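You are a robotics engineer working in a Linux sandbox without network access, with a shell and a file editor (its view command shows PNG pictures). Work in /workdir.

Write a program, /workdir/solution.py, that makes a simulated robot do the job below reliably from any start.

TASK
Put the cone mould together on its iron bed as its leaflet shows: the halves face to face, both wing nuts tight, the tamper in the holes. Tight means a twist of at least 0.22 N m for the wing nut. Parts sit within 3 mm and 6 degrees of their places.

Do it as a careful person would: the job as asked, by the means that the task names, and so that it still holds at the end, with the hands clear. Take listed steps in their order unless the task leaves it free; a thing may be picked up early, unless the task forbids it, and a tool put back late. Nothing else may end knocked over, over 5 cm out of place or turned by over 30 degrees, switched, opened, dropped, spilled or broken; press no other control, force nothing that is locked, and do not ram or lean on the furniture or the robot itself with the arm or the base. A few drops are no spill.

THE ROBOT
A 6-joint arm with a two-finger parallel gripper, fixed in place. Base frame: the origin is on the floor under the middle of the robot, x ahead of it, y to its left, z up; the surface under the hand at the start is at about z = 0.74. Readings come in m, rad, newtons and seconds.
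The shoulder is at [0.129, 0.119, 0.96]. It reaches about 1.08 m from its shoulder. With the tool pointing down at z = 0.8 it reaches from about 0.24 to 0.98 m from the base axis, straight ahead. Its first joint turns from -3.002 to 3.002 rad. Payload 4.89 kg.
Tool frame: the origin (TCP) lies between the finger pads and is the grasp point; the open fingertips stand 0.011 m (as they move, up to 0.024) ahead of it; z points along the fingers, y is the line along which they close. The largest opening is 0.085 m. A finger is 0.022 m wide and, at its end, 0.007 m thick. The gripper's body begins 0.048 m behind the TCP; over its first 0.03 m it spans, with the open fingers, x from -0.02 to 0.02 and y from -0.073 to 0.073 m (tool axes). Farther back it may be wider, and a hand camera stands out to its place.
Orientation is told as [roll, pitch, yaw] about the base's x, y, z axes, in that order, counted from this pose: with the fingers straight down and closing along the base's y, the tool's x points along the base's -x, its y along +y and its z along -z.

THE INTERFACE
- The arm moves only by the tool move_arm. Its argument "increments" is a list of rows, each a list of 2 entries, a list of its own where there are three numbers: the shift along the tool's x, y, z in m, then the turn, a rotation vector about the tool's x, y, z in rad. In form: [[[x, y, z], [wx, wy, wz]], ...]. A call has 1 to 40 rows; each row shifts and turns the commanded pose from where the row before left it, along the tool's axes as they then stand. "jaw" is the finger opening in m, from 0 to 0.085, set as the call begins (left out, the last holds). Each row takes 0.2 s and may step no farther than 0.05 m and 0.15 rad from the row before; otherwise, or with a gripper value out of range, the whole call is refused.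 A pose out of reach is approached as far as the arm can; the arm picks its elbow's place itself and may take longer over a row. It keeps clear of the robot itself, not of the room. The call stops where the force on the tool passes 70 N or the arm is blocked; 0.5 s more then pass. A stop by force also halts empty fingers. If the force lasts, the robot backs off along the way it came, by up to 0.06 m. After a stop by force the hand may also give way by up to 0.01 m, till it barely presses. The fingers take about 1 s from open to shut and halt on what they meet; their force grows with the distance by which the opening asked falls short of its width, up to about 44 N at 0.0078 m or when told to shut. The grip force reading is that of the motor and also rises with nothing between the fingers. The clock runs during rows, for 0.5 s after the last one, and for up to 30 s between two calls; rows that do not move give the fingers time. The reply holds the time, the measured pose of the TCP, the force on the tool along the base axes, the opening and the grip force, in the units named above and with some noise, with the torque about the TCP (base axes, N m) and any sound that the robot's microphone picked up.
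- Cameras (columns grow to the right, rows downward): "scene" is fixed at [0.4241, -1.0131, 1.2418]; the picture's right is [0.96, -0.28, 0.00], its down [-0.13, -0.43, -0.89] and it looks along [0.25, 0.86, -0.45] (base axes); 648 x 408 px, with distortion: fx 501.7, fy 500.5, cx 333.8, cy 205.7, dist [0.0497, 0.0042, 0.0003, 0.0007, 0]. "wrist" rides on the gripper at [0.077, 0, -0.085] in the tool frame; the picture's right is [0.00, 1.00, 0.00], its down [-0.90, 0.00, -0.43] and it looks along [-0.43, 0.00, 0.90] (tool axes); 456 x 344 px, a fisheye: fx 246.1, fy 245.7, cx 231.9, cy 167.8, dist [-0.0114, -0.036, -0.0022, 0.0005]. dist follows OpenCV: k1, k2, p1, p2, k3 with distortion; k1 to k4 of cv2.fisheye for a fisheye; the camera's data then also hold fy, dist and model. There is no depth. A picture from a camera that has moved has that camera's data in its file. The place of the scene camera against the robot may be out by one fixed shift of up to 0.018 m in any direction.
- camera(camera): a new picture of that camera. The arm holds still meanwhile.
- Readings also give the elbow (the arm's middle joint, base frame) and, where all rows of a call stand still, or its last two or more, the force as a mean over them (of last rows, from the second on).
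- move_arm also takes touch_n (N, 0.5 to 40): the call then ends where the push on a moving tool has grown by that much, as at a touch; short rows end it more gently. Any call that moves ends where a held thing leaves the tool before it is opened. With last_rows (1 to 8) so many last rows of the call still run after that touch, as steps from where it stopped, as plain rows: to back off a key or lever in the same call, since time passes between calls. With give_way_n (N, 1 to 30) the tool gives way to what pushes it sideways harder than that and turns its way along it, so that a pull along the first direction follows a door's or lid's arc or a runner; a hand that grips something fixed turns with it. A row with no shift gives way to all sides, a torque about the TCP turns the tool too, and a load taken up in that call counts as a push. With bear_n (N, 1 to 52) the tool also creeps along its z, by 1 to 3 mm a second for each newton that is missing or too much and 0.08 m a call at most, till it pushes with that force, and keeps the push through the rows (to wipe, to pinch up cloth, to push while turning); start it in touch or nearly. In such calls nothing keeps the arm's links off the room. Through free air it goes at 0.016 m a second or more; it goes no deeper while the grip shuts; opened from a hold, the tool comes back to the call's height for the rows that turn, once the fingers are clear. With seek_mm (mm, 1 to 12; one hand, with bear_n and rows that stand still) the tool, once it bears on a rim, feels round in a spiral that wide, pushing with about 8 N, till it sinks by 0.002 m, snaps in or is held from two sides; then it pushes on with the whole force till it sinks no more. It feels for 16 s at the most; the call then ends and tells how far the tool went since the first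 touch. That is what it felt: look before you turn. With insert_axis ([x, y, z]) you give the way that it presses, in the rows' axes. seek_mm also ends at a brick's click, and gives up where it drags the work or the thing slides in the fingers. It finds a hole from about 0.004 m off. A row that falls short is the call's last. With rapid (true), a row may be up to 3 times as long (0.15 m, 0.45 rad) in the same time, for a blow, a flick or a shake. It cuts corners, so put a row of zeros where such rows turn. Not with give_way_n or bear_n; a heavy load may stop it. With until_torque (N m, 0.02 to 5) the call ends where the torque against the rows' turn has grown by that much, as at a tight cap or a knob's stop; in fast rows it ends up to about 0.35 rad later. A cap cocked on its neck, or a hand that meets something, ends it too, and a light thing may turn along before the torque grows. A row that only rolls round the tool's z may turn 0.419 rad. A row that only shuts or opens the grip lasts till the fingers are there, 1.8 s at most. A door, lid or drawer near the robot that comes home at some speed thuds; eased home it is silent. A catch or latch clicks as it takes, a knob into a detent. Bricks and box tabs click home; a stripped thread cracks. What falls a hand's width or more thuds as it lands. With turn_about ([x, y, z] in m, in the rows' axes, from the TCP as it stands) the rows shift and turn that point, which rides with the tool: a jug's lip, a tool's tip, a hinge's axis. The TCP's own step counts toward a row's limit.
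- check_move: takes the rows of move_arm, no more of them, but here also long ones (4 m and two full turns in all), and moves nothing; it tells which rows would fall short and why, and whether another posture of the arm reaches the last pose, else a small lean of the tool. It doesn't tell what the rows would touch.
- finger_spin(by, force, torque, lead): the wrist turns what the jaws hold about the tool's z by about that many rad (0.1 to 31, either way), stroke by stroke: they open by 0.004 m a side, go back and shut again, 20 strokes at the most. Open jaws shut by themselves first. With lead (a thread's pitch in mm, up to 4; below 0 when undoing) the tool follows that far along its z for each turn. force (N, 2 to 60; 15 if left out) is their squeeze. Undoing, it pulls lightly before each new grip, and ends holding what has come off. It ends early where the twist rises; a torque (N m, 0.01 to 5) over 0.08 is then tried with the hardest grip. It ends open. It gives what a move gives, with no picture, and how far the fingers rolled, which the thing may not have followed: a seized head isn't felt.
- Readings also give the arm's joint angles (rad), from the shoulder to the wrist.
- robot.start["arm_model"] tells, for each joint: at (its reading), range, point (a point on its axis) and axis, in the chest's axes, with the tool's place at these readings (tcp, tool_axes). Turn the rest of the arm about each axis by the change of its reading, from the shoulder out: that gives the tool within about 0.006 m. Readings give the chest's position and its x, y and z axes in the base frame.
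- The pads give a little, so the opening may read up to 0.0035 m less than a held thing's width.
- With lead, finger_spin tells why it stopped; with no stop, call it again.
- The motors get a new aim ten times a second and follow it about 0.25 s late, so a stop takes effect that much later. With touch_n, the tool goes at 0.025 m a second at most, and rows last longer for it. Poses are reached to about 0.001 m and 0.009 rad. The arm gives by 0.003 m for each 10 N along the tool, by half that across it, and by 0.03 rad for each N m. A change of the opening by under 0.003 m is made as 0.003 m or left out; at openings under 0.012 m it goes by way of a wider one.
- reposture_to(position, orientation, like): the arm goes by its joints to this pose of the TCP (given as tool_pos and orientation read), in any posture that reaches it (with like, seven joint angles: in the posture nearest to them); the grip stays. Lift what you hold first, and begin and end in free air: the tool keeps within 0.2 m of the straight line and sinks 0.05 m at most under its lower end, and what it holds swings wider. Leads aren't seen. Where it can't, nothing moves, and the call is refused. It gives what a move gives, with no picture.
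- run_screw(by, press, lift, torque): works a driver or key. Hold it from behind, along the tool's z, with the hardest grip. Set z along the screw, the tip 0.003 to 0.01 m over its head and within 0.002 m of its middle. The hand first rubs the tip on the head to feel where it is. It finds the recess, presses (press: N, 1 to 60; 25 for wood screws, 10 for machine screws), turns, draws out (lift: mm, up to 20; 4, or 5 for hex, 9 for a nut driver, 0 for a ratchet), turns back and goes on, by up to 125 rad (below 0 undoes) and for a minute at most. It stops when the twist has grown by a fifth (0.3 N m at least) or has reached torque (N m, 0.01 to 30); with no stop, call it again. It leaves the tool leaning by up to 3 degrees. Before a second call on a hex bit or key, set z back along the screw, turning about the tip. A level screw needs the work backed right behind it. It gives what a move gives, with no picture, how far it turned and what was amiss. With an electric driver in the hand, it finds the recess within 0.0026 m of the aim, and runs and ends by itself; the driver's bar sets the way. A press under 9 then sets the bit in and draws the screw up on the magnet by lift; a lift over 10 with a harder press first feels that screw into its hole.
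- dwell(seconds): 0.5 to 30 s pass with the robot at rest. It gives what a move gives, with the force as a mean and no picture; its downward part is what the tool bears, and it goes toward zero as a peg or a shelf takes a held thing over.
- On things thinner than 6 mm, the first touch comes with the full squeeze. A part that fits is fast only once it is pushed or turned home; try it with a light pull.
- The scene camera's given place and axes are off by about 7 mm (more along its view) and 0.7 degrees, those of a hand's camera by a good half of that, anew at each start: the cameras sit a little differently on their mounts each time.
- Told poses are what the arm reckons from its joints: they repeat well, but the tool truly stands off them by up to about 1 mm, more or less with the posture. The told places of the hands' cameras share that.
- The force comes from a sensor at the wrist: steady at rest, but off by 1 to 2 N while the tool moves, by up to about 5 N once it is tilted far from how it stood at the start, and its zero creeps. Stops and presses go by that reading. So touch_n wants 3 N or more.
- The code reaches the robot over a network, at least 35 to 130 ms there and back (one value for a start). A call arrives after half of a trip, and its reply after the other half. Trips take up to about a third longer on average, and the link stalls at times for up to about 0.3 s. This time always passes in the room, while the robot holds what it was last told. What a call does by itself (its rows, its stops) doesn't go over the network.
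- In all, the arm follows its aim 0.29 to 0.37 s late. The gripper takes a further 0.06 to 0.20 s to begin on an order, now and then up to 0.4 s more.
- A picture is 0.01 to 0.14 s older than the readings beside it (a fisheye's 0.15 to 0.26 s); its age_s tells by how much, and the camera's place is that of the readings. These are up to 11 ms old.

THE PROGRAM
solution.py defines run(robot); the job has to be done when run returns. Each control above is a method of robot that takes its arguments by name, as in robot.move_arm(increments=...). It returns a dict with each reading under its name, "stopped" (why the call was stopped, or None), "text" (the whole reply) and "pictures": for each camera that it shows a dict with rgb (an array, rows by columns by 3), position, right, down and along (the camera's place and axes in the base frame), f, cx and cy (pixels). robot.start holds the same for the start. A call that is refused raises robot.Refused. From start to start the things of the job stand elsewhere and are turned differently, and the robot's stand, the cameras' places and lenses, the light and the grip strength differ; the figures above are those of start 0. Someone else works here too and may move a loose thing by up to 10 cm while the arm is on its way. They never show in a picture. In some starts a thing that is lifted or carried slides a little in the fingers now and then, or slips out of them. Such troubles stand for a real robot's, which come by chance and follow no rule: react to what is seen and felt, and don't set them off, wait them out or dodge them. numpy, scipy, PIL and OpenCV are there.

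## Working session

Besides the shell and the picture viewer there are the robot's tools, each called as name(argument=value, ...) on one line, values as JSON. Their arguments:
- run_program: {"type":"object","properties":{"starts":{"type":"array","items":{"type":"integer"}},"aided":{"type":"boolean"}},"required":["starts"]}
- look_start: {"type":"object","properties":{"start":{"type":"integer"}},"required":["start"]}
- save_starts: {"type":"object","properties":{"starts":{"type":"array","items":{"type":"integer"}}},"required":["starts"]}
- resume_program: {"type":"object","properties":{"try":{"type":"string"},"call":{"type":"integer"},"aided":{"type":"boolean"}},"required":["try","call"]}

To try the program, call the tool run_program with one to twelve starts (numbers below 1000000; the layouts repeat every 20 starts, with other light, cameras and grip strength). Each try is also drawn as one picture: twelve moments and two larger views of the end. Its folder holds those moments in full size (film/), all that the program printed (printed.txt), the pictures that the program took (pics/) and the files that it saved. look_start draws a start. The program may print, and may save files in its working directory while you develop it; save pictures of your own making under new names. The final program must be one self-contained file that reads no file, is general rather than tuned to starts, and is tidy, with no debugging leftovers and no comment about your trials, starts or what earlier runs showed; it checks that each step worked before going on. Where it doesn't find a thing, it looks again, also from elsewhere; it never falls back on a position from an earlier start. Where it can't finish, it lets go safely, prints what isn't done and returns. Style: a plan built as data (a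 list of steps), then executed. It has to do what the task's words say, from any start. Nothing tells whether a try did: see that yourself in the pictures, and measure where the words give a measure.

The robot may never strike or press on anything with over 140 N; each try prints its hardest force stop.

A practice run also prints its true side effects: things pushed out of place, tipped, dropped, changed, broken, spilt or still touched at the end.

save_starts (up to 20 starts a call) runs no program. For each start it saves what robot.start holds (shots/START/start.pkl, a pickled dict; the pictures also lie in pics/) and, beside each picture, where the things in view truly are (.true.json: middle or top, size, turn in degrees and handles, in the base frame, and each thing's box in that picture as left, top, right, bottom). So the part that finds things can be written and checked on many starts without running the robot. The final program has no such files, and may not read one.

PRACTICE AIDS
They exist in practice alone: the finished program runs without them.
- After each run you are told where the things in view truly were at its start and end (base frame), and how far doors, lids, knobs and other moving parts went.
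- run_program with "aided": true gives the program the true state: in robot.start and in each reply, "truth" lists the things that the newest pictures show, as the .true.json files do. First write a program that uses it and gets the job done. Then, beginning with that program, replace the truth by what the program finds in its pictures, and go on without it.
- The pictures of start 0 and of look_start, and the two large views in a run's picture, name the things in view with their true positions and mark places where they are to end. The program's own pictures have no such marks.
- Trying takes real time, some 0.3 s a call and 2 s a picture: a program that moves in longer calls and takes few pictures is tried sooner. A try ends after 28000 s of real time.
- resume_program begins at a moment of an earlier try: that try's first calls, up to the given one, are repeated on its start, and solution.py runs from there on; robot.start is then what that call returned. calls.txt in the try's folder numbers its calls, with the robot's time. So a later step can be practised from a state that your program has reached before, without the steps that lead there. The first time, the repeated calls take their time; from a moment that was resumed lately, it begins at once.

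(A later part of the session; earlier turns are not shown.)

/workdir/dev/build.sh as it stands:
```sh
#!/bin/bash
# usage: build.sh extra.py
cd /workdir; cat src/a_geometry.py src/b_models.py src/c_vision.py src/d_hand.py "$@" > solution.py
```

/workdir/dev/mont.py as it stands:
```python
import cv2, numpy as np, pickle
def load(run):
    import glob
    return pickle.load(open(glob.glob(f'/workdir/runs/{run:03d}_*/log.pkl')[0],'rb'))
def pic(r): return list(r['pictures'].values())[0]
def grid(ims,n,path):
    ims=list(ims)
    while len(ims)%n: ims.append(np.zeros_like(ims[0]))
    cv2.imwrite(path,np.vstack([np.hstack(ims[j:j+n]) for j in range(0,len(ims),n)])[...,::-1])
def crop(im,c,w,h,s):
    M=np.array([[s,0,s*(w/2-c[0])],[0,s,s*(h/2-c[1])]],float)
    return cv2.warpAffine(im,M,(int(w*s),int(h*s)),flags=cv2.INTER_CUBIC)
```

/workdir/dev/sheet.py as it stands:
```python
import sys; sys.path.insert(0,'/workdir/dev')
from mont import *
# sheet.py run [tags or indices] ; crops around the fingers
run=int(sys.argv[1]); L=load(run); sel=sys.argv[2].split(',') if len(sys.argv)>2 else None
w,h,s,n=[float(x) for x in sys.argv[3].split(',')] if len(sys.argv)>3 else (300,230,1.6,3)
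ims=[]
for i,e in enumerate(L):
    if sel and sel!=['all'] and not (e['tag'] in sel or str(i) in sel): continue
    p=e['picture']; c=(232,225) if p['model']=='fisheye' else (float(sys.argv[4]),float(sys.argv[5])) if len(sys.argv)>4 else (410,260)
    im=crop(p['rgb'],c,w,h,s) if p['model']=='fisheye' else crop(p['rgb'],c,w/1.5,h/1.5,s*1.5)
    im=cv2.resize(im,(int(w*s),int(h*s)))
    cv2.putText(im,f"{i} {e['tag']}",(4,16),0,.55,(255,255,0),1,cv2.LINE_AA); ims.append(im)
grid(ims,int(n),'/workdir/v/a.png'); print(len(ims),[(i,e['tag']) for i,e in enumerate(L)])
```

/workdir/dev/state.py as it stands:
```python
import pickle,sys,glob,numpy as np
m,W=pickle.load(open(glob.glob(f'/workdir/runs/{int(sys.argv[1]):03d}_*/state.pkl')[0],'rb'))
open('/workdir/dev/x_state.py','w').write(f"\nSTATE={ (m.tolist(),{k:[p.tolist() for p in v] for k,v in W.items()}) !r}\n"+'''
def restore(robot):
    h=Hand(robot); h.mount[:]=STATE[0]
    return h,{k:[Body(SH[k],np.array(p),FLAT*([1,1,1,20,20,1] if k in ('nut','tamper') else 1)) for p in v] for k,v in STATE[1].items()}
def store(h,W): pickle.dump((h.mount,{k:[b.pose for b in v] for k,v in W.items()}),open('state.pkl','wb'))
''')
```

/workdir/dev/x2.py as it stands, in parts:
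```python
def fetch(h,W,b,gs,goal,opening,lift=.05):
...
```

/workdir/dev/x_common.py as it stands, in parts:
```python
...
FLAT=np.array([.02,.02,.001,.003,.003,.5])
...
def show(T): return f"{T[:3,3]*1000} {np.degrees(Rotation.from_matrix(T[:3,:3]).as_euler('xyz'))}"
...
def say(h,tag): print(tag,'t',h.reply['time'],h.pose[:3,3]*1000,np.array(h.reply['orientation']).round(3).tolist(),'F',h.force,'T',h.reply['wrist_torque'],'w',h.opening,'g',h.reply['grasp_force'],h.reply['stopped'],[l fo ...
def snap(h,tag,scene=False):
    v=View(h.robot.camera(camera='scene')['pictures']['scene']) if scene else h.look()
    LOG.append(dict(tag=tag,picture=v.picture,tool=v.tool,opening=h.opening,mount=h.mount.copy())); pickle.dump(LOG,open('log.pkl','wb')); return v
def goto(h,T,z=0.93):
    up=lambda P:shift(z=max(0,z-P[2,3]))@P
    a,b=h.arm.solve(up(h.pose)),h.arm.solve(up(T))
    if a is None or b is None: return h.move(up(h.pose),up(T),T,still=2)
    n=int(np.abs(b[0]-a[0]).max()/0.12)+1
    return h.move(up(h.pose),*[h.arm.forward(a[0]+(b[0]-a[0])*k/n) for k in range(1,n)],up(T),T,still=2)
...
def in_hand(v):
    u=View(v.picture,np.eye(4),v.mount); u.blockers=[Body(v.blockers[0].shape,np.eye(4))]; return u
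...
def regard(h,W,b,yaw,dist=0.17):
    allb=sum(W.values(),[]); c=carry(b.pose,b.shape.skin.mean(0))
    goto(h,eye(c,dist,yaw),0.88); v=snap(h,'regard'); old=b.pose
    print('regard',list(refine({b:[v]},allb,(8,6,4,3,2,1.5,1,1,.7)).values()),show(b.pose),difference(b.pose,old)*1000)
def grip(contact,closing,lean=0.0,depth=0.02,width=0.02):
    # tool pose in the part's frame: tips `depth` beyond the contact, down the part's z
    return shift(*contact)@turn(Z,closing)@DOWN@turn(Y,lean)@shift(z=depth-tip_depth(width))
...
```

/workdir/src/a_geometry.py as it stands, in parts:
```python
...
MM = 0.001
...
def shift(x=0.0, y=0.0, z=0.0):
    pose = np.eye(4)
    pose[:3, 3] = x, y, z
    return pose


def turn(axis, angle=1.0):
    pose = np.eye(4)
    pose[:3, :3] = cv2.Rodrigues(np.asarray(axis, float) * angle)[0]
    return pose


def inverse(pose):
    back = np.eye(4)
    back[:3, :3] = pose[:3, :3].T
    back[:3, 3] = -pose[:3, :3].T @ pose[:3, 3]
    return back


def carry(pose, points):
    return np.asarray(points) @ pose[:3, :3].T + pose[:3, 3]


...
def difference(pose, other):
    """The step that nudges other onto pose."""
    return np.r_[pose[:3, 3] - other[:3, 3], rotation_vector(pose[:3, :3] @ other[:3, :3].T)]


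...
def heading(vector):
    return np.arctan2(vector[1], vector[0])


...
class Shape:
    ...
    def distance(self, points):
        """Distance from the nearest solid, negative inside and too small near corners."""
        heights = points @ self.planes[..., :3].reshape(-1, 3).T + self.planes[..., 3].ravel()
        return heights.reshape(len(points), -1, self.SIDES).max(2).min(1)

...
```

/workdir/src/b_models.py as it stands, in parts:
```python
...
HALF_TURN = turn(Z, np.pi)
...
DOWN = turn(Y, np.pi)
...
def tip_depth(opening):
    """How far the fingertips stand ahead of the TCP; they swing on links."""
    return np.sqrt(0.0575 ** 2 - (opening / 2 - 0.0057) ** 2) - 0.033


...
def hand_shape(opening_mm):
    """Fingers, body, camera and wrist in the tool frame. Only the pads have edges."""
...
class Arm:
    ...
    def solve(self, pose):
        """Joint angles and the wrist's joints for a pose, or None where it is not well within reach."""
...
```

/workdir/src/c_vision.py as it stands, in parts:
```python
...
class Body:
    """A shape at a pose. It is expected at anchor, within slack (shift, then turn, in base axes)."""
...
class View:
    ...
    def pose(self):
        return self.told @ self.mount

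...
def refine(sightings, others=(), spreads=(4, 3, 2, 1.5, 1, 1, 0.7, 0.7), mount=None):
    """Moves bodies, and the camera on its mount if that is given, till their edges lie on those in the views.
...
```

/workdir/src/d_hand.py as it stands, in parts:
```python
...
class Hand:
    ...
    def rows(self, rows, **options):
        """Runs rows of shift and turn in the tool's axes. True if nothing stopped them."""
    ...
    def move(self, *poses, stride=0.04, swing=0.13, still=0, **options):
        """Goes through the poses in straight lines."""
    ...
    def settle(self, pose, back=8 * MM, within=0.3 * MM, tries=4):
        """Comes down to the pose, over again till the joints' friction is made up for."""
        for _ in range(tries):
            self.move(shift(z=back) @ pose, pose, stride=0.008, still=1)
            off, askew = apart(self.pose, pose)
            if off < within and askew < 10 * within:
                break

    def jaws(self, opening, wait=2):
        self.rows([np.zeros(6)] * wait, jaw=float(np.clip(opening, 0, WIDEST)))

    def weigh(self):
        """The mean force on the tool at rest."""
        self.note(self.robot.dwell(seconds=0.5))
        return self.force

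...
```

View /workdir/v/a.png

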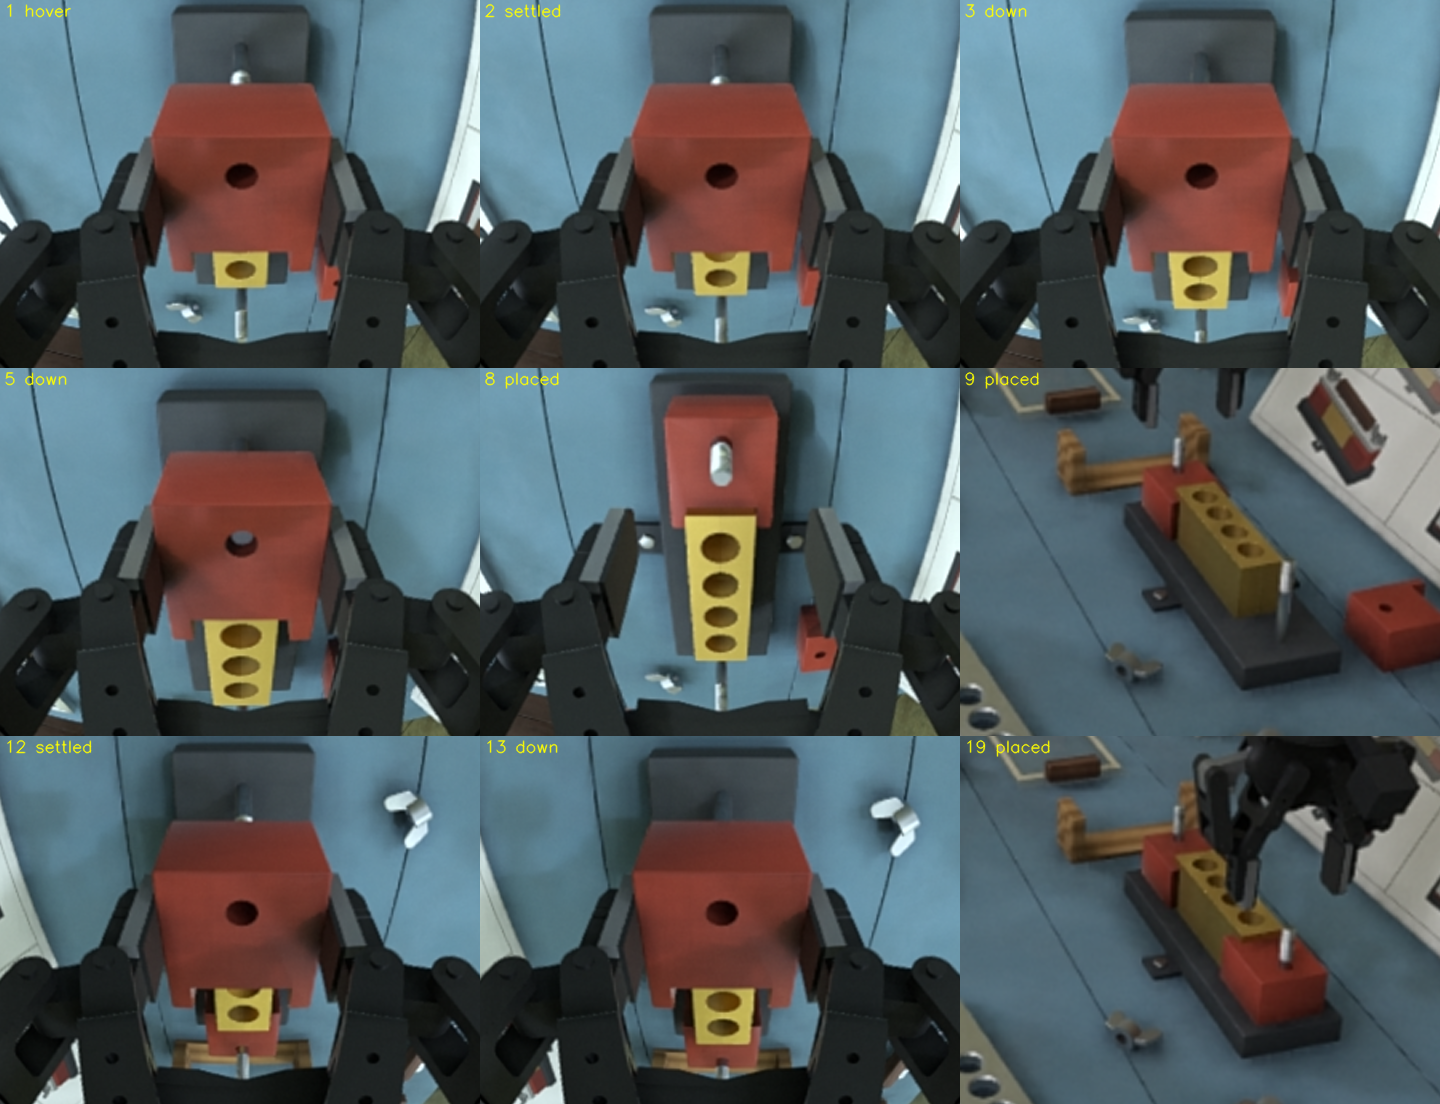

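```bash
cd /workdir; python dev/state.py 7
sed -n '1,/^    return hb.pose/p' dev/x2.py > dev/x_fetch.py
cat >> dev/x_fetch.py <<'E'
def cloud(W,skip): return np.vstack([carry(b.pose,np.vstack([b.shape.skin,b.shape.points])) for b in sum(W.values(),[]) if b is not skip])
def room(h,T,opening,C):
    if h.arm.solve(T) is None: return -1
    S=hand_shape(round(opening/MM)); P=carry(inverse(T),C); P=P[(np.abs(P[:,:2]).max(1)<.12)&(P[:,2]<.05)]
    low=min(carry(T,c)[:,2].min() for i,c in enumerate(S.corners) if i not in (0,1,3,4))-.74
    return min(low,S.distance(P).min() if len(P) else 1)
def tipgrip(contact,tilt,flip,c,d,width):
    # closing along the part's x; tool comes from direction z tilted by `tilt` toward +y
    T=shift(*contact)@turn(X,-tilt)@turn(Z,np.pi/2)@DOWN@shift(c,0,d-tip_depth(width))
    return T@turn(Z,np.pi*flip)
E
cat > dev/x3.py <<'E'
def run(robot):
    h,W=restore(robot); bed=W['bed'][0]; allb=sum(W.values(),[])
    b=W['plate'][0]; rel=shift(0,0,.060)
    held=fetch(h,W,b,[grip((0,0,.010),a,0,.0085,.042) for a in (0,np.pi)],bed.pose@rel,.06,.04)
    T=bed.pose@rel@inverse(held)
    h.settle(shift(z=.026)@T); say(h,'settled'); print(difference(h.pose,T)*1000); snap(h,'settled')
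    for z in (.015,-.003):
        ok=h.move(shift(z=z-(h.pose[2,3]-T[2,3]))@h.pose,stride=.003,touch_n=6); say(h,'down'); print(difference(h.pose,T)*1000,h.weigh()); snap(h,'down')
        if not ok: break
    h.jaws(.056,3); h.move(shift(z=.07)@h.pose,stride=.015,still=2); b.pose=b.anchor=bed.pose@rel; v=snap(h,'placed')
    print(refine({b:[v]},allb).values(),show(inverse(bed.pose)@b.pose))
    for k,b in enumerate(W['nut']):
        C=cloud(W,b); opts=[]
        if b.pose[2,1]<0: b.pose=b.anchor=b.pose@HALF_TURN
        spot=[(.64,-.42),(.62,-.30)][k]; off=np.radians([0,22][k])
        for tilt in np.radians([40,45,50,55]):
            for flip in (0,1):
                g=tipgrip((0,0,.0178),tilt,flip,0,0,.039)
                down=np.sign((b.pose@g)[2,0]); g=g@shift(.005*down,0,.0045)
                for yaw in np.arange(12)*np.pi/6:
                    goal=shift(*spot,.74+.0083*np.sin(off))@turn(Z,yaw)@turn(X,off)
                    r=min(room(h,b.pose@g,.05,C),room(h,goal@g,.05,C))
                    if r>0: opts.append((min(r,.012)-.002*abs(h.arm.solve(goal@g)[0][5]-h.arm.solve(b.pose@g)[0][5]),r,tilt,flip,yaw,g,goal))
        _,r,tilt,flip,yaw,g,goal=max(opts,key=lambda o:o[0]); print('plan',len(opts),r,np.degrees(tilt),flip,yaw)
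        T=b.pose@g; regard(h,W,b,heading(np.cross(T[:3,1],Z)),.14); T=b.pose@g
        goto(h,shift(z=.04)@T,.88); h.jaws(.05,3); v=snap(h,'lean'); old=b.pose; b.anchor=old
        print(refine({b:[v]},allb).values(),difference(b.pose,old)*1000); T=b.pose@g
        h.settle(T,.015); say(h,'at'); snap(h,'at'); h.jaws(0,1); say(h,'shut'); held=inverse(h.pose)@b.pose; snap(h,'shut'); snap(h,'shut',1)
        h.move(shift(z=.03)@h.pose,stride=.01)
        goto(h,shift(z=.03)@goal@g,.86); v=snap(h,'hover')
        hb=Body(b.shape,held,np.array([.003,.0005,.003,.05,.2,.05])); print(refine({hb:[in_hand(v)]}).values(),difference(hb.pose,held)*1000)
        T=goal@inverse(hb.pose); h.move(shift(z=.005)@T,stride=.01); h.move(shift(z=-.002)@T,stride=.002,touch_n=3); say(h,'touch');  print(difference(h.pose,T)*1000)
        snap(h,'touch',1); h.jaws(.05,3); snap(h,'open'); h.move(shift(z=.04)@h.pose,stride=.01,still=2)
        b.pose=b.anchor=shift(*spot,.74)@turn(Z,yaw); regard(h,W,b,heading(np.cross(h.pose[:3,1],Z)),.14)
    store(h,W)
E
dev/build.sh dev/x_common.py dev/x_state.py dev/x_fetch.py dev/x3.py
```

```text
(no output)
```

resume_program(try="007_start0", call=137)

```text
start 0: the program crashed; ended at 294 s after 47 calls; force stops 0; side effects: none; picture: runs/008_start0/film.png
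truly, at the start (base frame, m): mould half middle [0.864, -0.247, 0.763], turned -113.0 degrees; end clamp middle [0.668, -0.332, 0.757], turned 66.0 degrees; mould half middle [0.68, -0.062, 0.763], turned 178.0 degrees; end clamp middle [0.865, -0.431, 0.757], turned -178.0 degrees; filling plate middle [0.571, -0.45, 0.745], turned -81.0 degrees; pin tamper middle [0.571, -0.141, 0.749], turned 88.0 degrees; wing nut middle [0.724, -0.508, 0.748], turned -52.0 degrees; wing nut middle [0.677, -0.409, 0.748], turned 125.0 degrees; cork middle [0.57, 0.0, 0.75], turned -90.0 degrees; match holder middle [0.645, 0.04, 0.768], turned -90.0 degrees; cork middle [0.57, 0.06, 0.75], turned -90.0 degrees; cork middle [0.57, 0.12, 0.75], turned -90.0 degrees; brass burner middle [0.645, 0.14, 0.768], turned -90.0 degrees; sliding lid middle [0.765, 0.047, 0.75], turned -90.0 degrees; cork middle [0.57, 0.18, 0.75], turned -90.0 degrees
truly, at the end (base frame, m): mould half middle [0.767, -0.34, 0.777], turned 90.0 degrees; end clamp middle [0.775, -0.267, 0.777], turned 90.0 degrees; end clamp middle [0.775, -0.413, 0.777], turned -90.0 degrees; filling plate middle [0.775, -0.341, 0.805], turned 90.0 degrees; pin tamper middle [0.571, -0.141, 0.749], turned 88.0 degrees; wing nut middle [0.639, -0.42, 0.751], turned 89.0 degrees; wing nut middle [0.677, -0.409, 0.748], turned 125.0 degrees; mould leaflet middle [1.022, -0.302, 0.873], turned -88.0 degrees; cork middle [0.57, 0.0, 0.75], turned -90.0 degrees
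ct_values([np.float64(0.6328902198837524)]) [ 0.62 -0.13  0.   -1.78 -5.75 -1.36]
dict_values([np.float64(0.4915083643772729)]) [-0.85  0.47 -0.12  0.08  0.02 10.58]
settled t 242.7 [ 775.1 -340.4  849.3] [-0.006, 0.007, 1.582] F [ 0.5  0.3 -1.2] T [-0.03, 0.09, 0.01] w 0.042 g 43.3 None []
[ 0.19 -0.45 25.69 -0.55 -2.16  4.76]
down t 244.3 [ 775.  -340.6  838.9] [-0.007, 0.005, 1.578] F [-0.7  0.2 -1.4] T [-0.05, 0.0, -0.09] w 0.042 g 43.1 None []
[ 0.09 -0.65 15.29  1.45 -3.14  0.76] [-0.4 -0.2 -1.5]
down t 247.9 [ 775.  -340.6  824. ] [-0.005, 0.002, 1.578] F [-0.3 -0.1  0.3] T [0.07, -0.03, -0.04] w 0.042 g 43.2 stopped in row 7: the force on the tool changed by as much as was asked; the commanded pose now lies on the row's line, as far along as the tool got []
[ 0.09 -0.65  0.39  4.44 -1.12  0.75] [-0.2  0.   0.1]
dict_values([np.float64(0.8285121348604855)]) [-0.74  0.03 60.85] [ 0.   -0.06 -0.03]
plan 28 0.015913804136099684 40.0 1 1.5707963267948966
regard [np.float64(0.6379001708103488)] [ 732.99 -501.87  747.51] [ 88.18   0.54 -52.77] [  0.32  -0.64  -0.49 -11.93  30.99 -13.36]
dict_values([np.float64(0.750804312454649)]) [ 0.48  0.6   0.73 -1.57 -4.8   2.21]
at t 269.4 [ 710.9 -518.4  764.6] [-0.007, 0.843, -2.496] F [-2.4 -1.4  0. ] T [0.02, -0.21, -0.01] w 0.0503 g 0.0 None []
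shut t 271.1 [ 710.8 -518.4  764.7] [-0.007, 0.843, -2.496] F [-2.8 -1.6 -0.1] T [0.08, -0.26, -0.02] w 0.0388 g 44.2 None ['mean force: [-2.55, -1.5, 0.0]']
dict_values([np.float64(0.5937125646331974)]) [ -0.4   -0.17   0.47 -22.28 -12.19  -5.33]
touch t 286.3 [ 623.8 -419.4  769. ] [-0.014, -0.68, -0.009] F [-2.4 -0.9  0.9] T [0.04, -0.19, 0.11] w 0.0388 g 43.3 stopped in row 4: the force on the tool changed by as much as was asked; the commanded pose now lies on the row's line, as far along as the tool got []
[-0.33 -0.04 -0.18  1.83  6.66 -0.17]
regard [np.float64(0.3588660742763002)] [ 639.08 -420.32  740.73] [-2.39 -0.55 93.02] [ -0.92  -0.32   0.73  10.68 -41.39  52.48]
Traceback (most recent call last):
  File "solution.py", line 717, in run
    _,r,tilt,flip,yaw,g,goal=max(opts,key=lambda o:o[0]); print('plan',len(opts),r,np.degrees(tilt),flip,yaw)
                             ~~~^^^^^^^^^^^^^^^^^^^^^^^^
ValueError: max() iterable argument is empty
```

```bash
cd /workdir; head -7 runs/008_start0/printed.txt; tail -3 runs/008_start0/calls.txt; python dev/sheet.py 8 1,3,5,6,7,8,9,10,11,12,13,14 300,230,1.6,3 400 300
```

```text
regard [np.float64(0.7992382641842484)] [ 571.14 -449.54  739.37] [ -0.    -0.13 -81.28] [ 0.14  0.46 -0.63 -2.22 -0.34 -4.88]
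[0.6 0.8 0.4]
shut t 221.6 [ 570.9 -449.4  763.7] [0.002, -0.002, -1.422] F [-0.5  0.7  1.5] T [0.2, 0.16, 0.05] w 0.042 g 43.4 None ['mean force: [0.4, 0.51, 0.5]']
weight [ 0.2  0.7 -2.5]
dict_values([np.float64(0.6328902198837524)]) [ 0.62 -0.13  0.   -1.78 -5.75 -1.36]
dict_values([np.float64(0.4915083643772729)]) [-0.85  0.47 -0.12  0.08  0.02 10.58]
settled t 242.7 [ 775.1 -340.4  849.3] [-0.006, 0.007, 1.582] F [ 0.5  0.3 -1.2] T [-0.03, 0.09, 0.01] w 0.042 g 43.3 None []
182 290.4 s move_arm
183 293.9 s move_arm
184 294.0 s camera
12 [(0, 'regard'), (1, 'hover'), (2, 'settled'), (3, 'down'), (4, 'down'), (5, 'placed'), (6, 'regard'), (7, 'lean'), (8, 'at'), (9, 'shut'), (10, 'shut'), (11, 'hover'), (12, 'touch'), (13, 'open'), (14, 'regard')]
```

View /workdir/v/a.png

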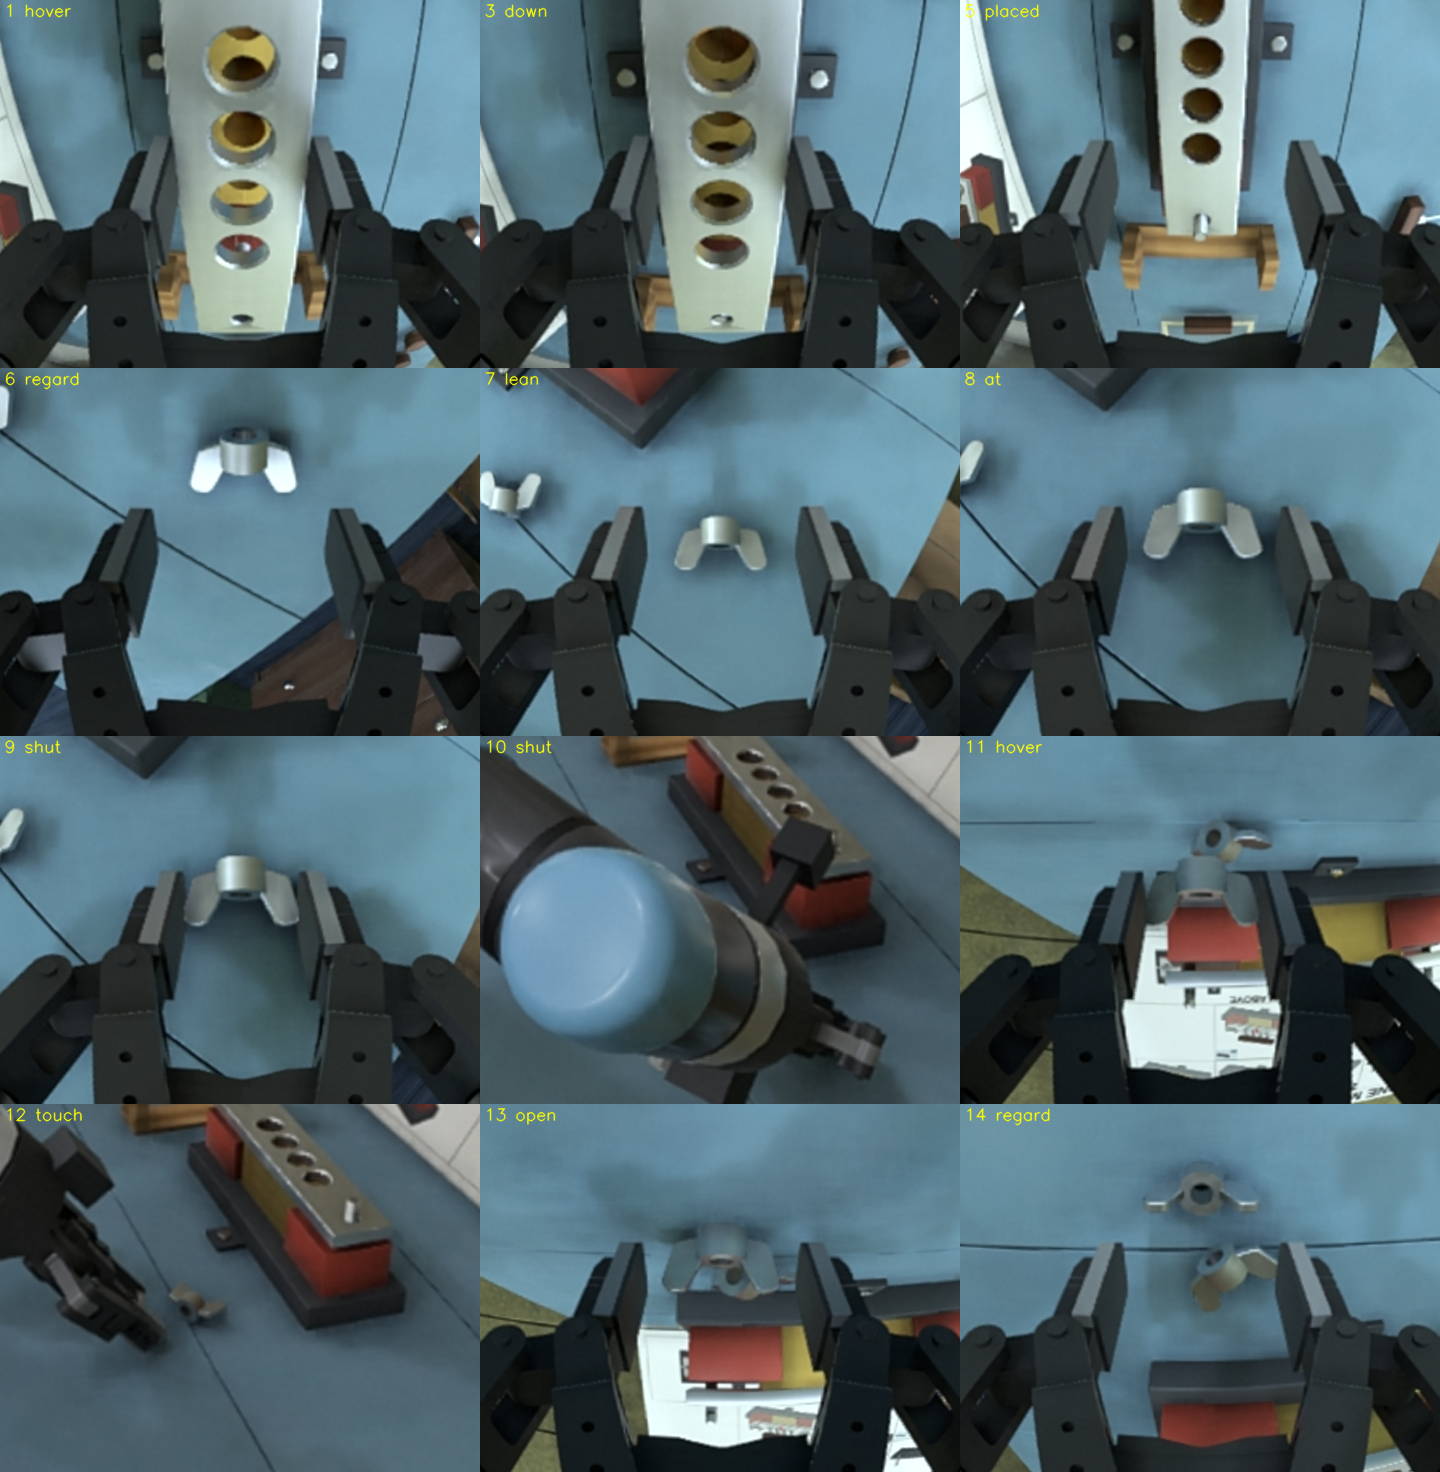

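```bash
cd /workdir; cat > dev/x4.py <<'E'
def roll(h,angle,step=.3,lead=0.0,**k):
    n=int(abs(angle)/step)+1
    return h.rows([[0,0,lead*angle/n/2/np.pi,0,0,angle/n]]*n,**k)
def run(robot):
    h,W=restore(robot); bed=W['bed'][0]; allb=sum(W.values(),[])
    W['plate'][0].pose=bed.pose@shift(0,0,.060); b=W['nut'][0]; b.pose=b.anchor=shift(.639,-.420,.7397)@turn(Z,np.radians(89)); b.slack=FLAT
    gs=[tipgrip((0,0,.0178),0,f,0,.011,.039) for f in (0,1)]
    g=min(gs,key=lambda g:abs(h.arm.solve(b.pose@g)[0][5])); T=b.pose@g
    goto(h,shift(z=.03)@T,.85); v=snap(h,'over'); print(refine({b:[v]},allb).values(),show(b.pose)); T=b.pose@g
    h.settle(T,.015); h.jaws(0,1); say(h,'shut'); held=inverse(h.pose)@b.pose
    goals=[bed.pose@shift(-.088,0,.0835)@turn(Z,a) for a in np.arange(24)*np.pi/12]
    goal=min(goals,key=lambda G:abs(h.arm.solve(G@g)[0][5]+2.4) if h.arm.solve(G@g) else 9)
    goto(h,shift(z=.012)@goal@g,.9); v=snap(h,'hover')
    hb=Body(b.shape,held,np.array([.003,.0005,.003,.05,.05,.05])); print(refine({hb:[in_hand(v)]}).values(),difference(hb.pose,held)*1000)
    b.pose=h.pose@hb.pose; old=bed.pose; bed.anchor=old; print(refine({bed:[v]},allb,(2,1.5,1,1,.7)).values(),difference(bed.pose,old)*1000)
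    goal=bed.pose@inverse(old)@goal; T=goal@inverse(hb.pose)
    h.settle(shift(z=.003)@T); say(h,'settled'); snap(h,'settled'); print(h.weigh())
    h.move(shift(z=-.012)@h.pose,stride=.002,touch_n=4); say(h,'touch'); print(difference(h.pose,T)*1000,h.weigh()); snap(h,'touch'); snap(h,'touch',1)
    for i in range(5):
        roll(h,1.0,.2,bear_n=4); say(h,'roll'); print(difference(h.pose,T)[:3]*1000,h.reply['joint angles'][-1])
    snap(h,'rolled')
    h.rows([[0,0,-.001,0,0,0]]*4,touch_n=5); say(h,'pull'); print(difference(h.pose,T)[:3]*1000,h.weigh()); snap(h,'pull')
    store(h,W)
E
dev/build.sh dev/x_common.py dev/x_state.py dev/x_fetch.py dev/x4.py
```

```text
(no output)
```

resume_program(try="008_start0", call=183)

```text
start 0: the program ran to its end; ended at 332 s after 28 calls; force stops 0; side effects: mould nut0 is still touched; picture: runs/009_start0/film.png
truly, at the start (base frame, m): mould half middle [0.864, -0.247, 0.763], turned -113.0 degrees; end clamp middle [0.668, -0.332, 0.757], turned 66.0 degrees; mould half middle [0.68, -0.062, 0.763], turned 178.0 degrees; end clamp middle [0.865, -0.431, 0.757], turned -178.0 degrees; filling plate middle [0.571, -0.45, 0.745], turned -81.0 degrees; pin tamper middle [0.571, -0.141, 0.749], turned 88.0 degrees; wing nut middle [0.724, -0.508, 0.748], turned -52.0 degrees; wing nut middle [0.677, -0.409, 0.748], turned 125.0 degrees; cork middle [0.57, 0.0, 0.75], turned -90.0 degrees; match holder middle [0.645, 0.04, 0.768], turned -90.0 degrees; cork middle [0.57, 0.06, 0.75], turned -90.0 degrees; cork middle [0.57, 0.12, 0.75], turned -90.0 degrees; brass burner middle [0.645, 0.14, 0.768], turned -90.0 degrees; sliding lid middle [0.765, 0.047, 0.75], turned -90.0 degrees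; cork middle [0.57, 0.18, 0.75], turned -90.0 degrees
truly, at the end (base frame, m): mould half middle [0.767, -0.34, 0.777], turned 90.0 degrees; end clamp middle [0.775, -0.267, 0.777], turned 90.0 degrees; mould half middle [0.783, -0.34, 0.777], turned -90.0 degrees; end clamp middle [0.775, -0.413, 0.777], turned -90.0 degrees; filling plate middle [0.775, -0.341, 0.805], turned 90.0 degrees; pin tamper middle [0.571, -0.141, 0.749], turned 88.0 degrees; wing nut middle [0.775, -0.428, 0.828], turned -105.0 degrees; wing nut middle [0.677, -0.409, 0.748], turned 125.0 degrees; mould leaflet middle [1.022, -0.302, 0.873], turned -88.0 degrees
dict_values([np.float64(0.42946739026732694)]) [ 639.07 -420.19  740.64] [-0.01  0.01 89.47]
shut t 304.5 [ 639.3 -419.7  770.4] [0.0, -0.002, -0.007] F [-0.6  0.9  0.8] T [-0.13, -0.08, -0.01] w 0.0388 g 44.2 None ['mean force: [-0.51, 0.53, 0.92]']
dict_values([np.float64(0.5830870380309219)]) [  1.13   0.38  -1.38  -6.62 -44.56  36.62]
dict_values([np.float64(0.5984297250994057)]) [-0.73  1.23 -0.96  0.88  0.62  1.99]
settled t 315.7 [ 775.2 -424.8  854.1] [-0.005, 0.043, 1.613] F [-1.3  0.8  6.5] T [-0.03, -0.04, 0.0] w 0.0388 g 43.4 None []
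[-0.7  0.9  6.4]
touch t 318.3 [ 775.4 -424.8  854.1] [-0.005, 0.04, 1.613] F [-0.4  0.   1.1] T [0.02, -0.07, -0.01] w 0.0388 g 43.7 stopped in row 3: the force on the tool changed by as much as was asked; the commanded pose now lies on the row's line, as far along as the tool got []
[0.59 0.49 3.9  2.46 4.33 0.71] [-0.7  0.4  0.9]
roll t 321.8 [ 775.7 -425.3  854.1] [-0.042, 0.017, 0.606] F [-0.5  0.6  3.6] T [-0.12, -0.04, 0.0] w 0.0388 g 43.6 None []
[ 0.89 -0.01  3.9 ] -1.297
roll t 323.7 [ 775.2 -425.9  853.5] [-0.04, -0.028, -0.391] F [-0.1 -0.6  3.3] T [-0.1, -0.08, 0.0] w 0.0388 g 43.8 None []
[ 0.39 -0.61  3.3 ] -0.298
roll t 325.6 [ 775.  -426.   848.7] [0.002, -0.049, -1.395] F [ 0.1 -2.2  0.7] T [-0.18, 0.04, -0.01] w 0.0388 g 43.3 None []
[ 0.19 -0.71 -1.5 ] 0.703
roll t 327.5 [ 775.3 -427.   847.9] [0.037, -0.021, -2.396] F [ 3.1 -4.   3.7] T [0.11, 0.09, 0.03] w 0.0388 g 44.1 None []
[ 0.49 -1.71 -2.3 ] 1.703
roll t 329.4 [ 775.5 -427.5  847.6] [0.045, 0.026, 2.888] F [ 2.1 -6.1  3.9] T [-0.05, -0.02, 0.04] w 0.0388 g 44.0 None []
[ 0.69 -2.21 -2.6 ] 2.704
pull t 331.0 [ 775.5 -427.5  847.6] [0.046, 0.025, 2.885] F [ 3.4 -4.5  0.3] T [-0.08, -0.02, 0.03] w 0.0388 g 43.9 stopped in row 4: the force on the tool changed by as much as was asked; the commanded pose now lies on the row's line, as far along as the tool got []
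[ 0.69 -2.21 -2.6 ] [ 2.8 -6.7  0.2]
```

```bash
cd /workdir; tail -3 runs/009_start0/calls.txt; python dev/sheet.py 9 all 150,115,3.2,3 430 280
```

```text
209 331.0 s move_arm
210 332.1 s dwell
211 332.2 s camera
7 [(0, 'over'), (1, 'hover'), (2, 'settled'), (3, 'touch'), (4, 'touch'), (5, 'rolled'), (6, 'pull')]
```

View /workdir/v/a.png

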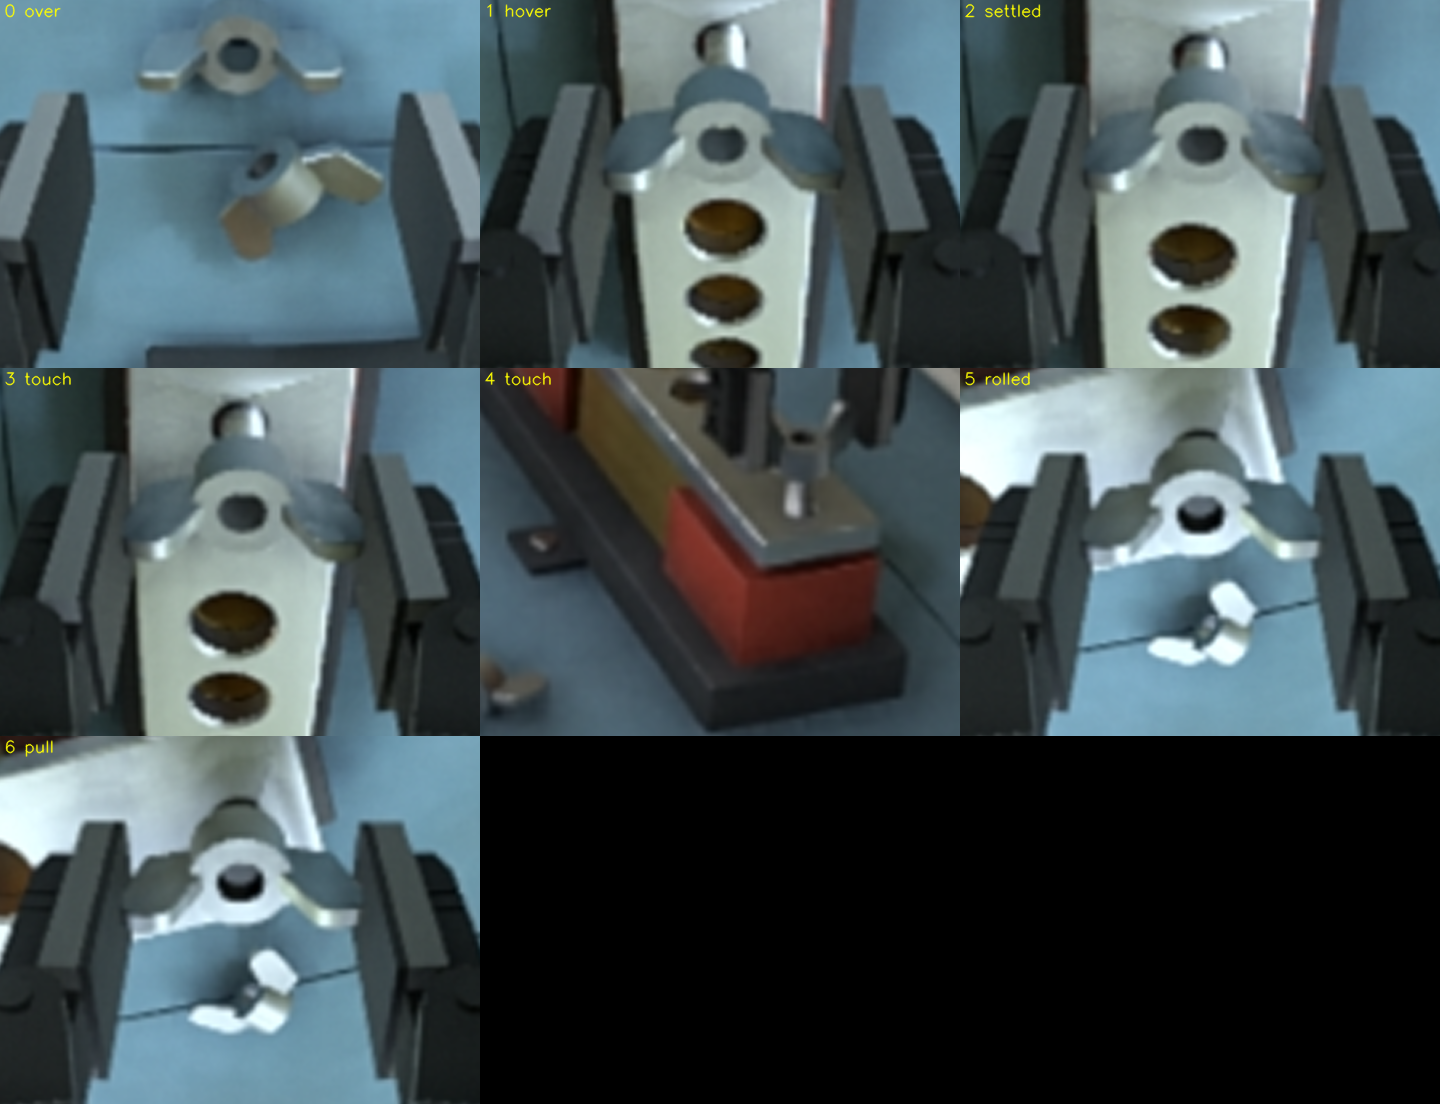

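```bash
cd /workdir; cat > dev/x5.py <<'E'
def roll(h,angle,step=.3,lead=0.0,**k):
    n=int(abs(angle)/step)+1
    return h.rows([[0,0,lead*angle/n/2/np.pi,0,0,angle/n]]*n,**k)
def upright(h,p):
    return shift(*p)@turn(Z,heading(-h.pose[:3,0]))@DOWN
def run(robot):
    h,W=restore(robot); stud=np.array([.7752,-.4281]); z=.8476
    h.jaws(.05,1); h.move(upright(h,[*stud,z]))
    for i in range(22):
        roll(h,-np.pi,.4); h.move(upright(h,[*stud,z]),still=1); h.jaws(0,1); say(h,'shut'); yaw=heading(h.pose[:3,0])
        ok=roll(h,np.pi,.25,.00125,until_torque=.25); say(h,'turned'); z-=.000625
        if i%4==0: snap(h,'turned')
        if not ok:
            h.weigh(); say(h,'rest')
            for tq in (.3,.3,.45,.6,.8):
                roll(h,.6,.03,until_torque=tq); say(h,'tq %s'%tq); h.weigh(); say(h,'  rest')
                h.jaws(.05,1); say(h,'  open'); snap(h,'tight'); h.jaws(0,1); say(h,'  shut')
            break
        h.jaws(.05,1)
    h.jaws(.05,1); h.move(shift(z=.06)@h.pose,still=2); snap(h,'end'); snap(h,'end',1)
E
dev/build.sh dev/x_common.py dev/x_state.py dev/x_fetch.py dev/x5.py
```

```text
(no output)
```

resume_program(try="009_start0", call=210)

```text
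start 0: the program ran to its end; ended at 511 s after 100 calls; force stops 0; side effects: none; picture: runs/010_start0/film.png
truly, at the start (base frame, m): mould half middle [0.864, -0.247, 0.763], turned -113.0 degrees; end clamp middle [0.668, -0.332, 0.757], turned 66.0 degrees; mould half middle [0.68, -0.062, 0.763], turned 178.0 degrees; end clamp middle [0.865, -0.431, 0.757], turned -178.0 degrees; filling plate middle [0.571, -0.45, 0.745], turned -81.0 degrees; pin tamper middle [0.571, -0.141, 0.749], turned 88.0 degrees; wing nut middle [0.724, -0.508, 0.748], turned -52.0 degrees; wing nut middle [0.677, -0.409, 0.748], turned 125.0 degrees; cork middle [0.57, 0.0, 0.75], turned -90.0 degrees; match holder middle [0.645, 0.04, 0.768], turned -90.0 degrees; cork middle [0.57, 0.06, 0.75], turned -90.0 degrees; cork middle [0.57, 0.12, 0.75], turned -90.0 degrees; brass burner middle [0.645, 0.14, 0.768], turned -90.0 degrees; sliding lid middle [0.765, 0.047, 0.75], turned -90.0 degrees; cork middle [0.57, 0.18, 0.75], turned -90.0 degrees
truly, at the end (base frame, m): mould half middle [0.767, -0.34, 0.777], turned 90.0 degrees; end clamp middle [0.775, -0.267, 0.777], turned 90.0 degrees; mould half middle [0.783, -0.34, 0.777], turned -90.0 degrees; end clamp middle [0.775, -0.413, 0.777], turned -90.0 degrees; filling plate middle [0.775, -0.341, 0.807], turned 90.0 degrees; pin tamper middle [0.571, -0.141, 0.749], turned 88.0 degrees; wing nut middle [0.775, -0.428, 0.82], turned 54.0 degrees; wing nut middle [0.677, -0.409, 0.748], turned 125.0 degrees; mould leaflet middle [1.022, -0.302, 0.873], turned -88.0 degrees
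0, 2.494] F [28.2 27.1  0.4] T [0.03, -0.35, -0.02] w 0.0388 g 42.6 None ['mean force: [28.04, 27.34, 0.27]']
  open t 486.0 [ 774.6 -427.9  838.5] [-0.07, 0.0, 2.494] F [-0.2  0.6  0.6] T [-0.1, 0.0, 0.0] w 0.05 g 0.0 None ['mean force: [-0.67, -0.68, 0.47]']
  shut t 487.7 [ 774.3 -428.4  838.7] [-0.068, 0.0, 2.494] F [-0.6 -0.1  1.5] T [-0.09, 0.01, -0.01] w 0.0388 g 44.3 None ['mean force: [-0.66, -0.01, 1.15]']
tq 0.45 t 488.6 [ 774.3 -428.4  838.7] [-0.068, 0.0, 2.494] F [-0.8  0.   1.4] T [-0.1, -0.01, -0.02] w 0.0388 g 43.5 None ['out of reach, approached as far as the arm can: row 1 (row 1: joint 6 at its end (1 is at the shoulder); short by 0.018 m and 0.052 rad)']
  rest t 489.7 [ 774.3 -428.4  838.7] [-0.068, 0.0, 2.494] F [-0.4  0.   1.9] T [-0.11, 0.04, -0.02] w 0.0388 g 43.4 None ['mean force: [-0.66, -0.01, 1.5]']
  open t 491.1 [ 774.4 -428.1  838.6] [-0.068, 0.0, 2.494] F [-0.2  0.7  0.9] T [-0.12, 0.01, 0.0] w 0.05 g 0.0 None ['mean force: [-0.39, 0.33, 1.04]']
  shut t 493.1 [ 774.2 -428.3  838.8] [-0.068, 0.0, 2.494] F [-0.4 -2.2  0.4] T [-0.1, 0.05, 0.01] w 0.0388 g 42.5 None ['mean force: [-0.47, -1.35, 0.48]']
tq 0.6 t 498.0 [ 773.6 -429.1  837.5] [-0.143, -0.012, 2.473] F [31.4 28.4  0.4] T [0.19, -0.25, -0.02] w 0.0384 g 41.2 None []
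  rest t 499.1 [ 773.6 -429.1  837.5] [-0.145, -0.012, 2.473] F [31.5 28.4  0.4] T [0.22, -0.25, -0.02] w 0.0384 g 40.9 None ['mean force: [31.12, 28.26, 0.59]']
  open t 501.1 [ 773.9 -427.7  837.7] [-0.143, -0.014, 2.473] F [-0.6 -0.8  1. ] T [0.08, -0.06, 0.01] w 0.05 g 0.2 None ['mean force: [-0.78, -0.9, 0.91]']
  shut t 502.8 [ 773.4 -428.9  837.9] [-0.143, -0.012, 2.474] F [-1.1 -2.6  0.8] T [-0.05, -0.04, 0.0] w 0.0384 g 42.1 None ['mean force: [-0.95, -1.96, 0.96]']
tq 0.8 t 503.8 [ 773.4 -428.9  837.9] [-0.143, -0.012, 2.474] F [-1.3 -3.   0.7] T [0.02, -0.1, 0.0] w 0.0384 g 41.7 None ['out of reach, approached as far as the arm can: row 1 (row 1: joint 6 at its end (1 is at the shoulder); short by 0.02 m and 0.052 rad)']
  rest t 504.9 [ 773.4 -428.9  837.9] [-0.143, -0.012, 2.474] F [-1.4 -2.9  0.8] T [0.02, -0.11, 0.0] w 0.0384 g 42.6 None ['mean force: [-1.14, -2.87, 0.9]']
  open t 506.2 [ 773.8 -427.9  838.1] [-0.143, -0.012, 2.474] F [-0.5 -0.2  0.9] T [-0.01, -0.03, 0.0] w 0.05 g 0.0 None ['mean force: [-0.56, -0.96, 0.79]']
  shut t 507.9 [ 773.2 -428.5  838.2] [-0.141, -0.012, 2.472] F [-1.8 -2.1  1.1] T [-0.02, 0.05, -0.01] w 0.0384 g 43.9 None ['mean force: [-1.5, -1.51, 1.04]']
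```

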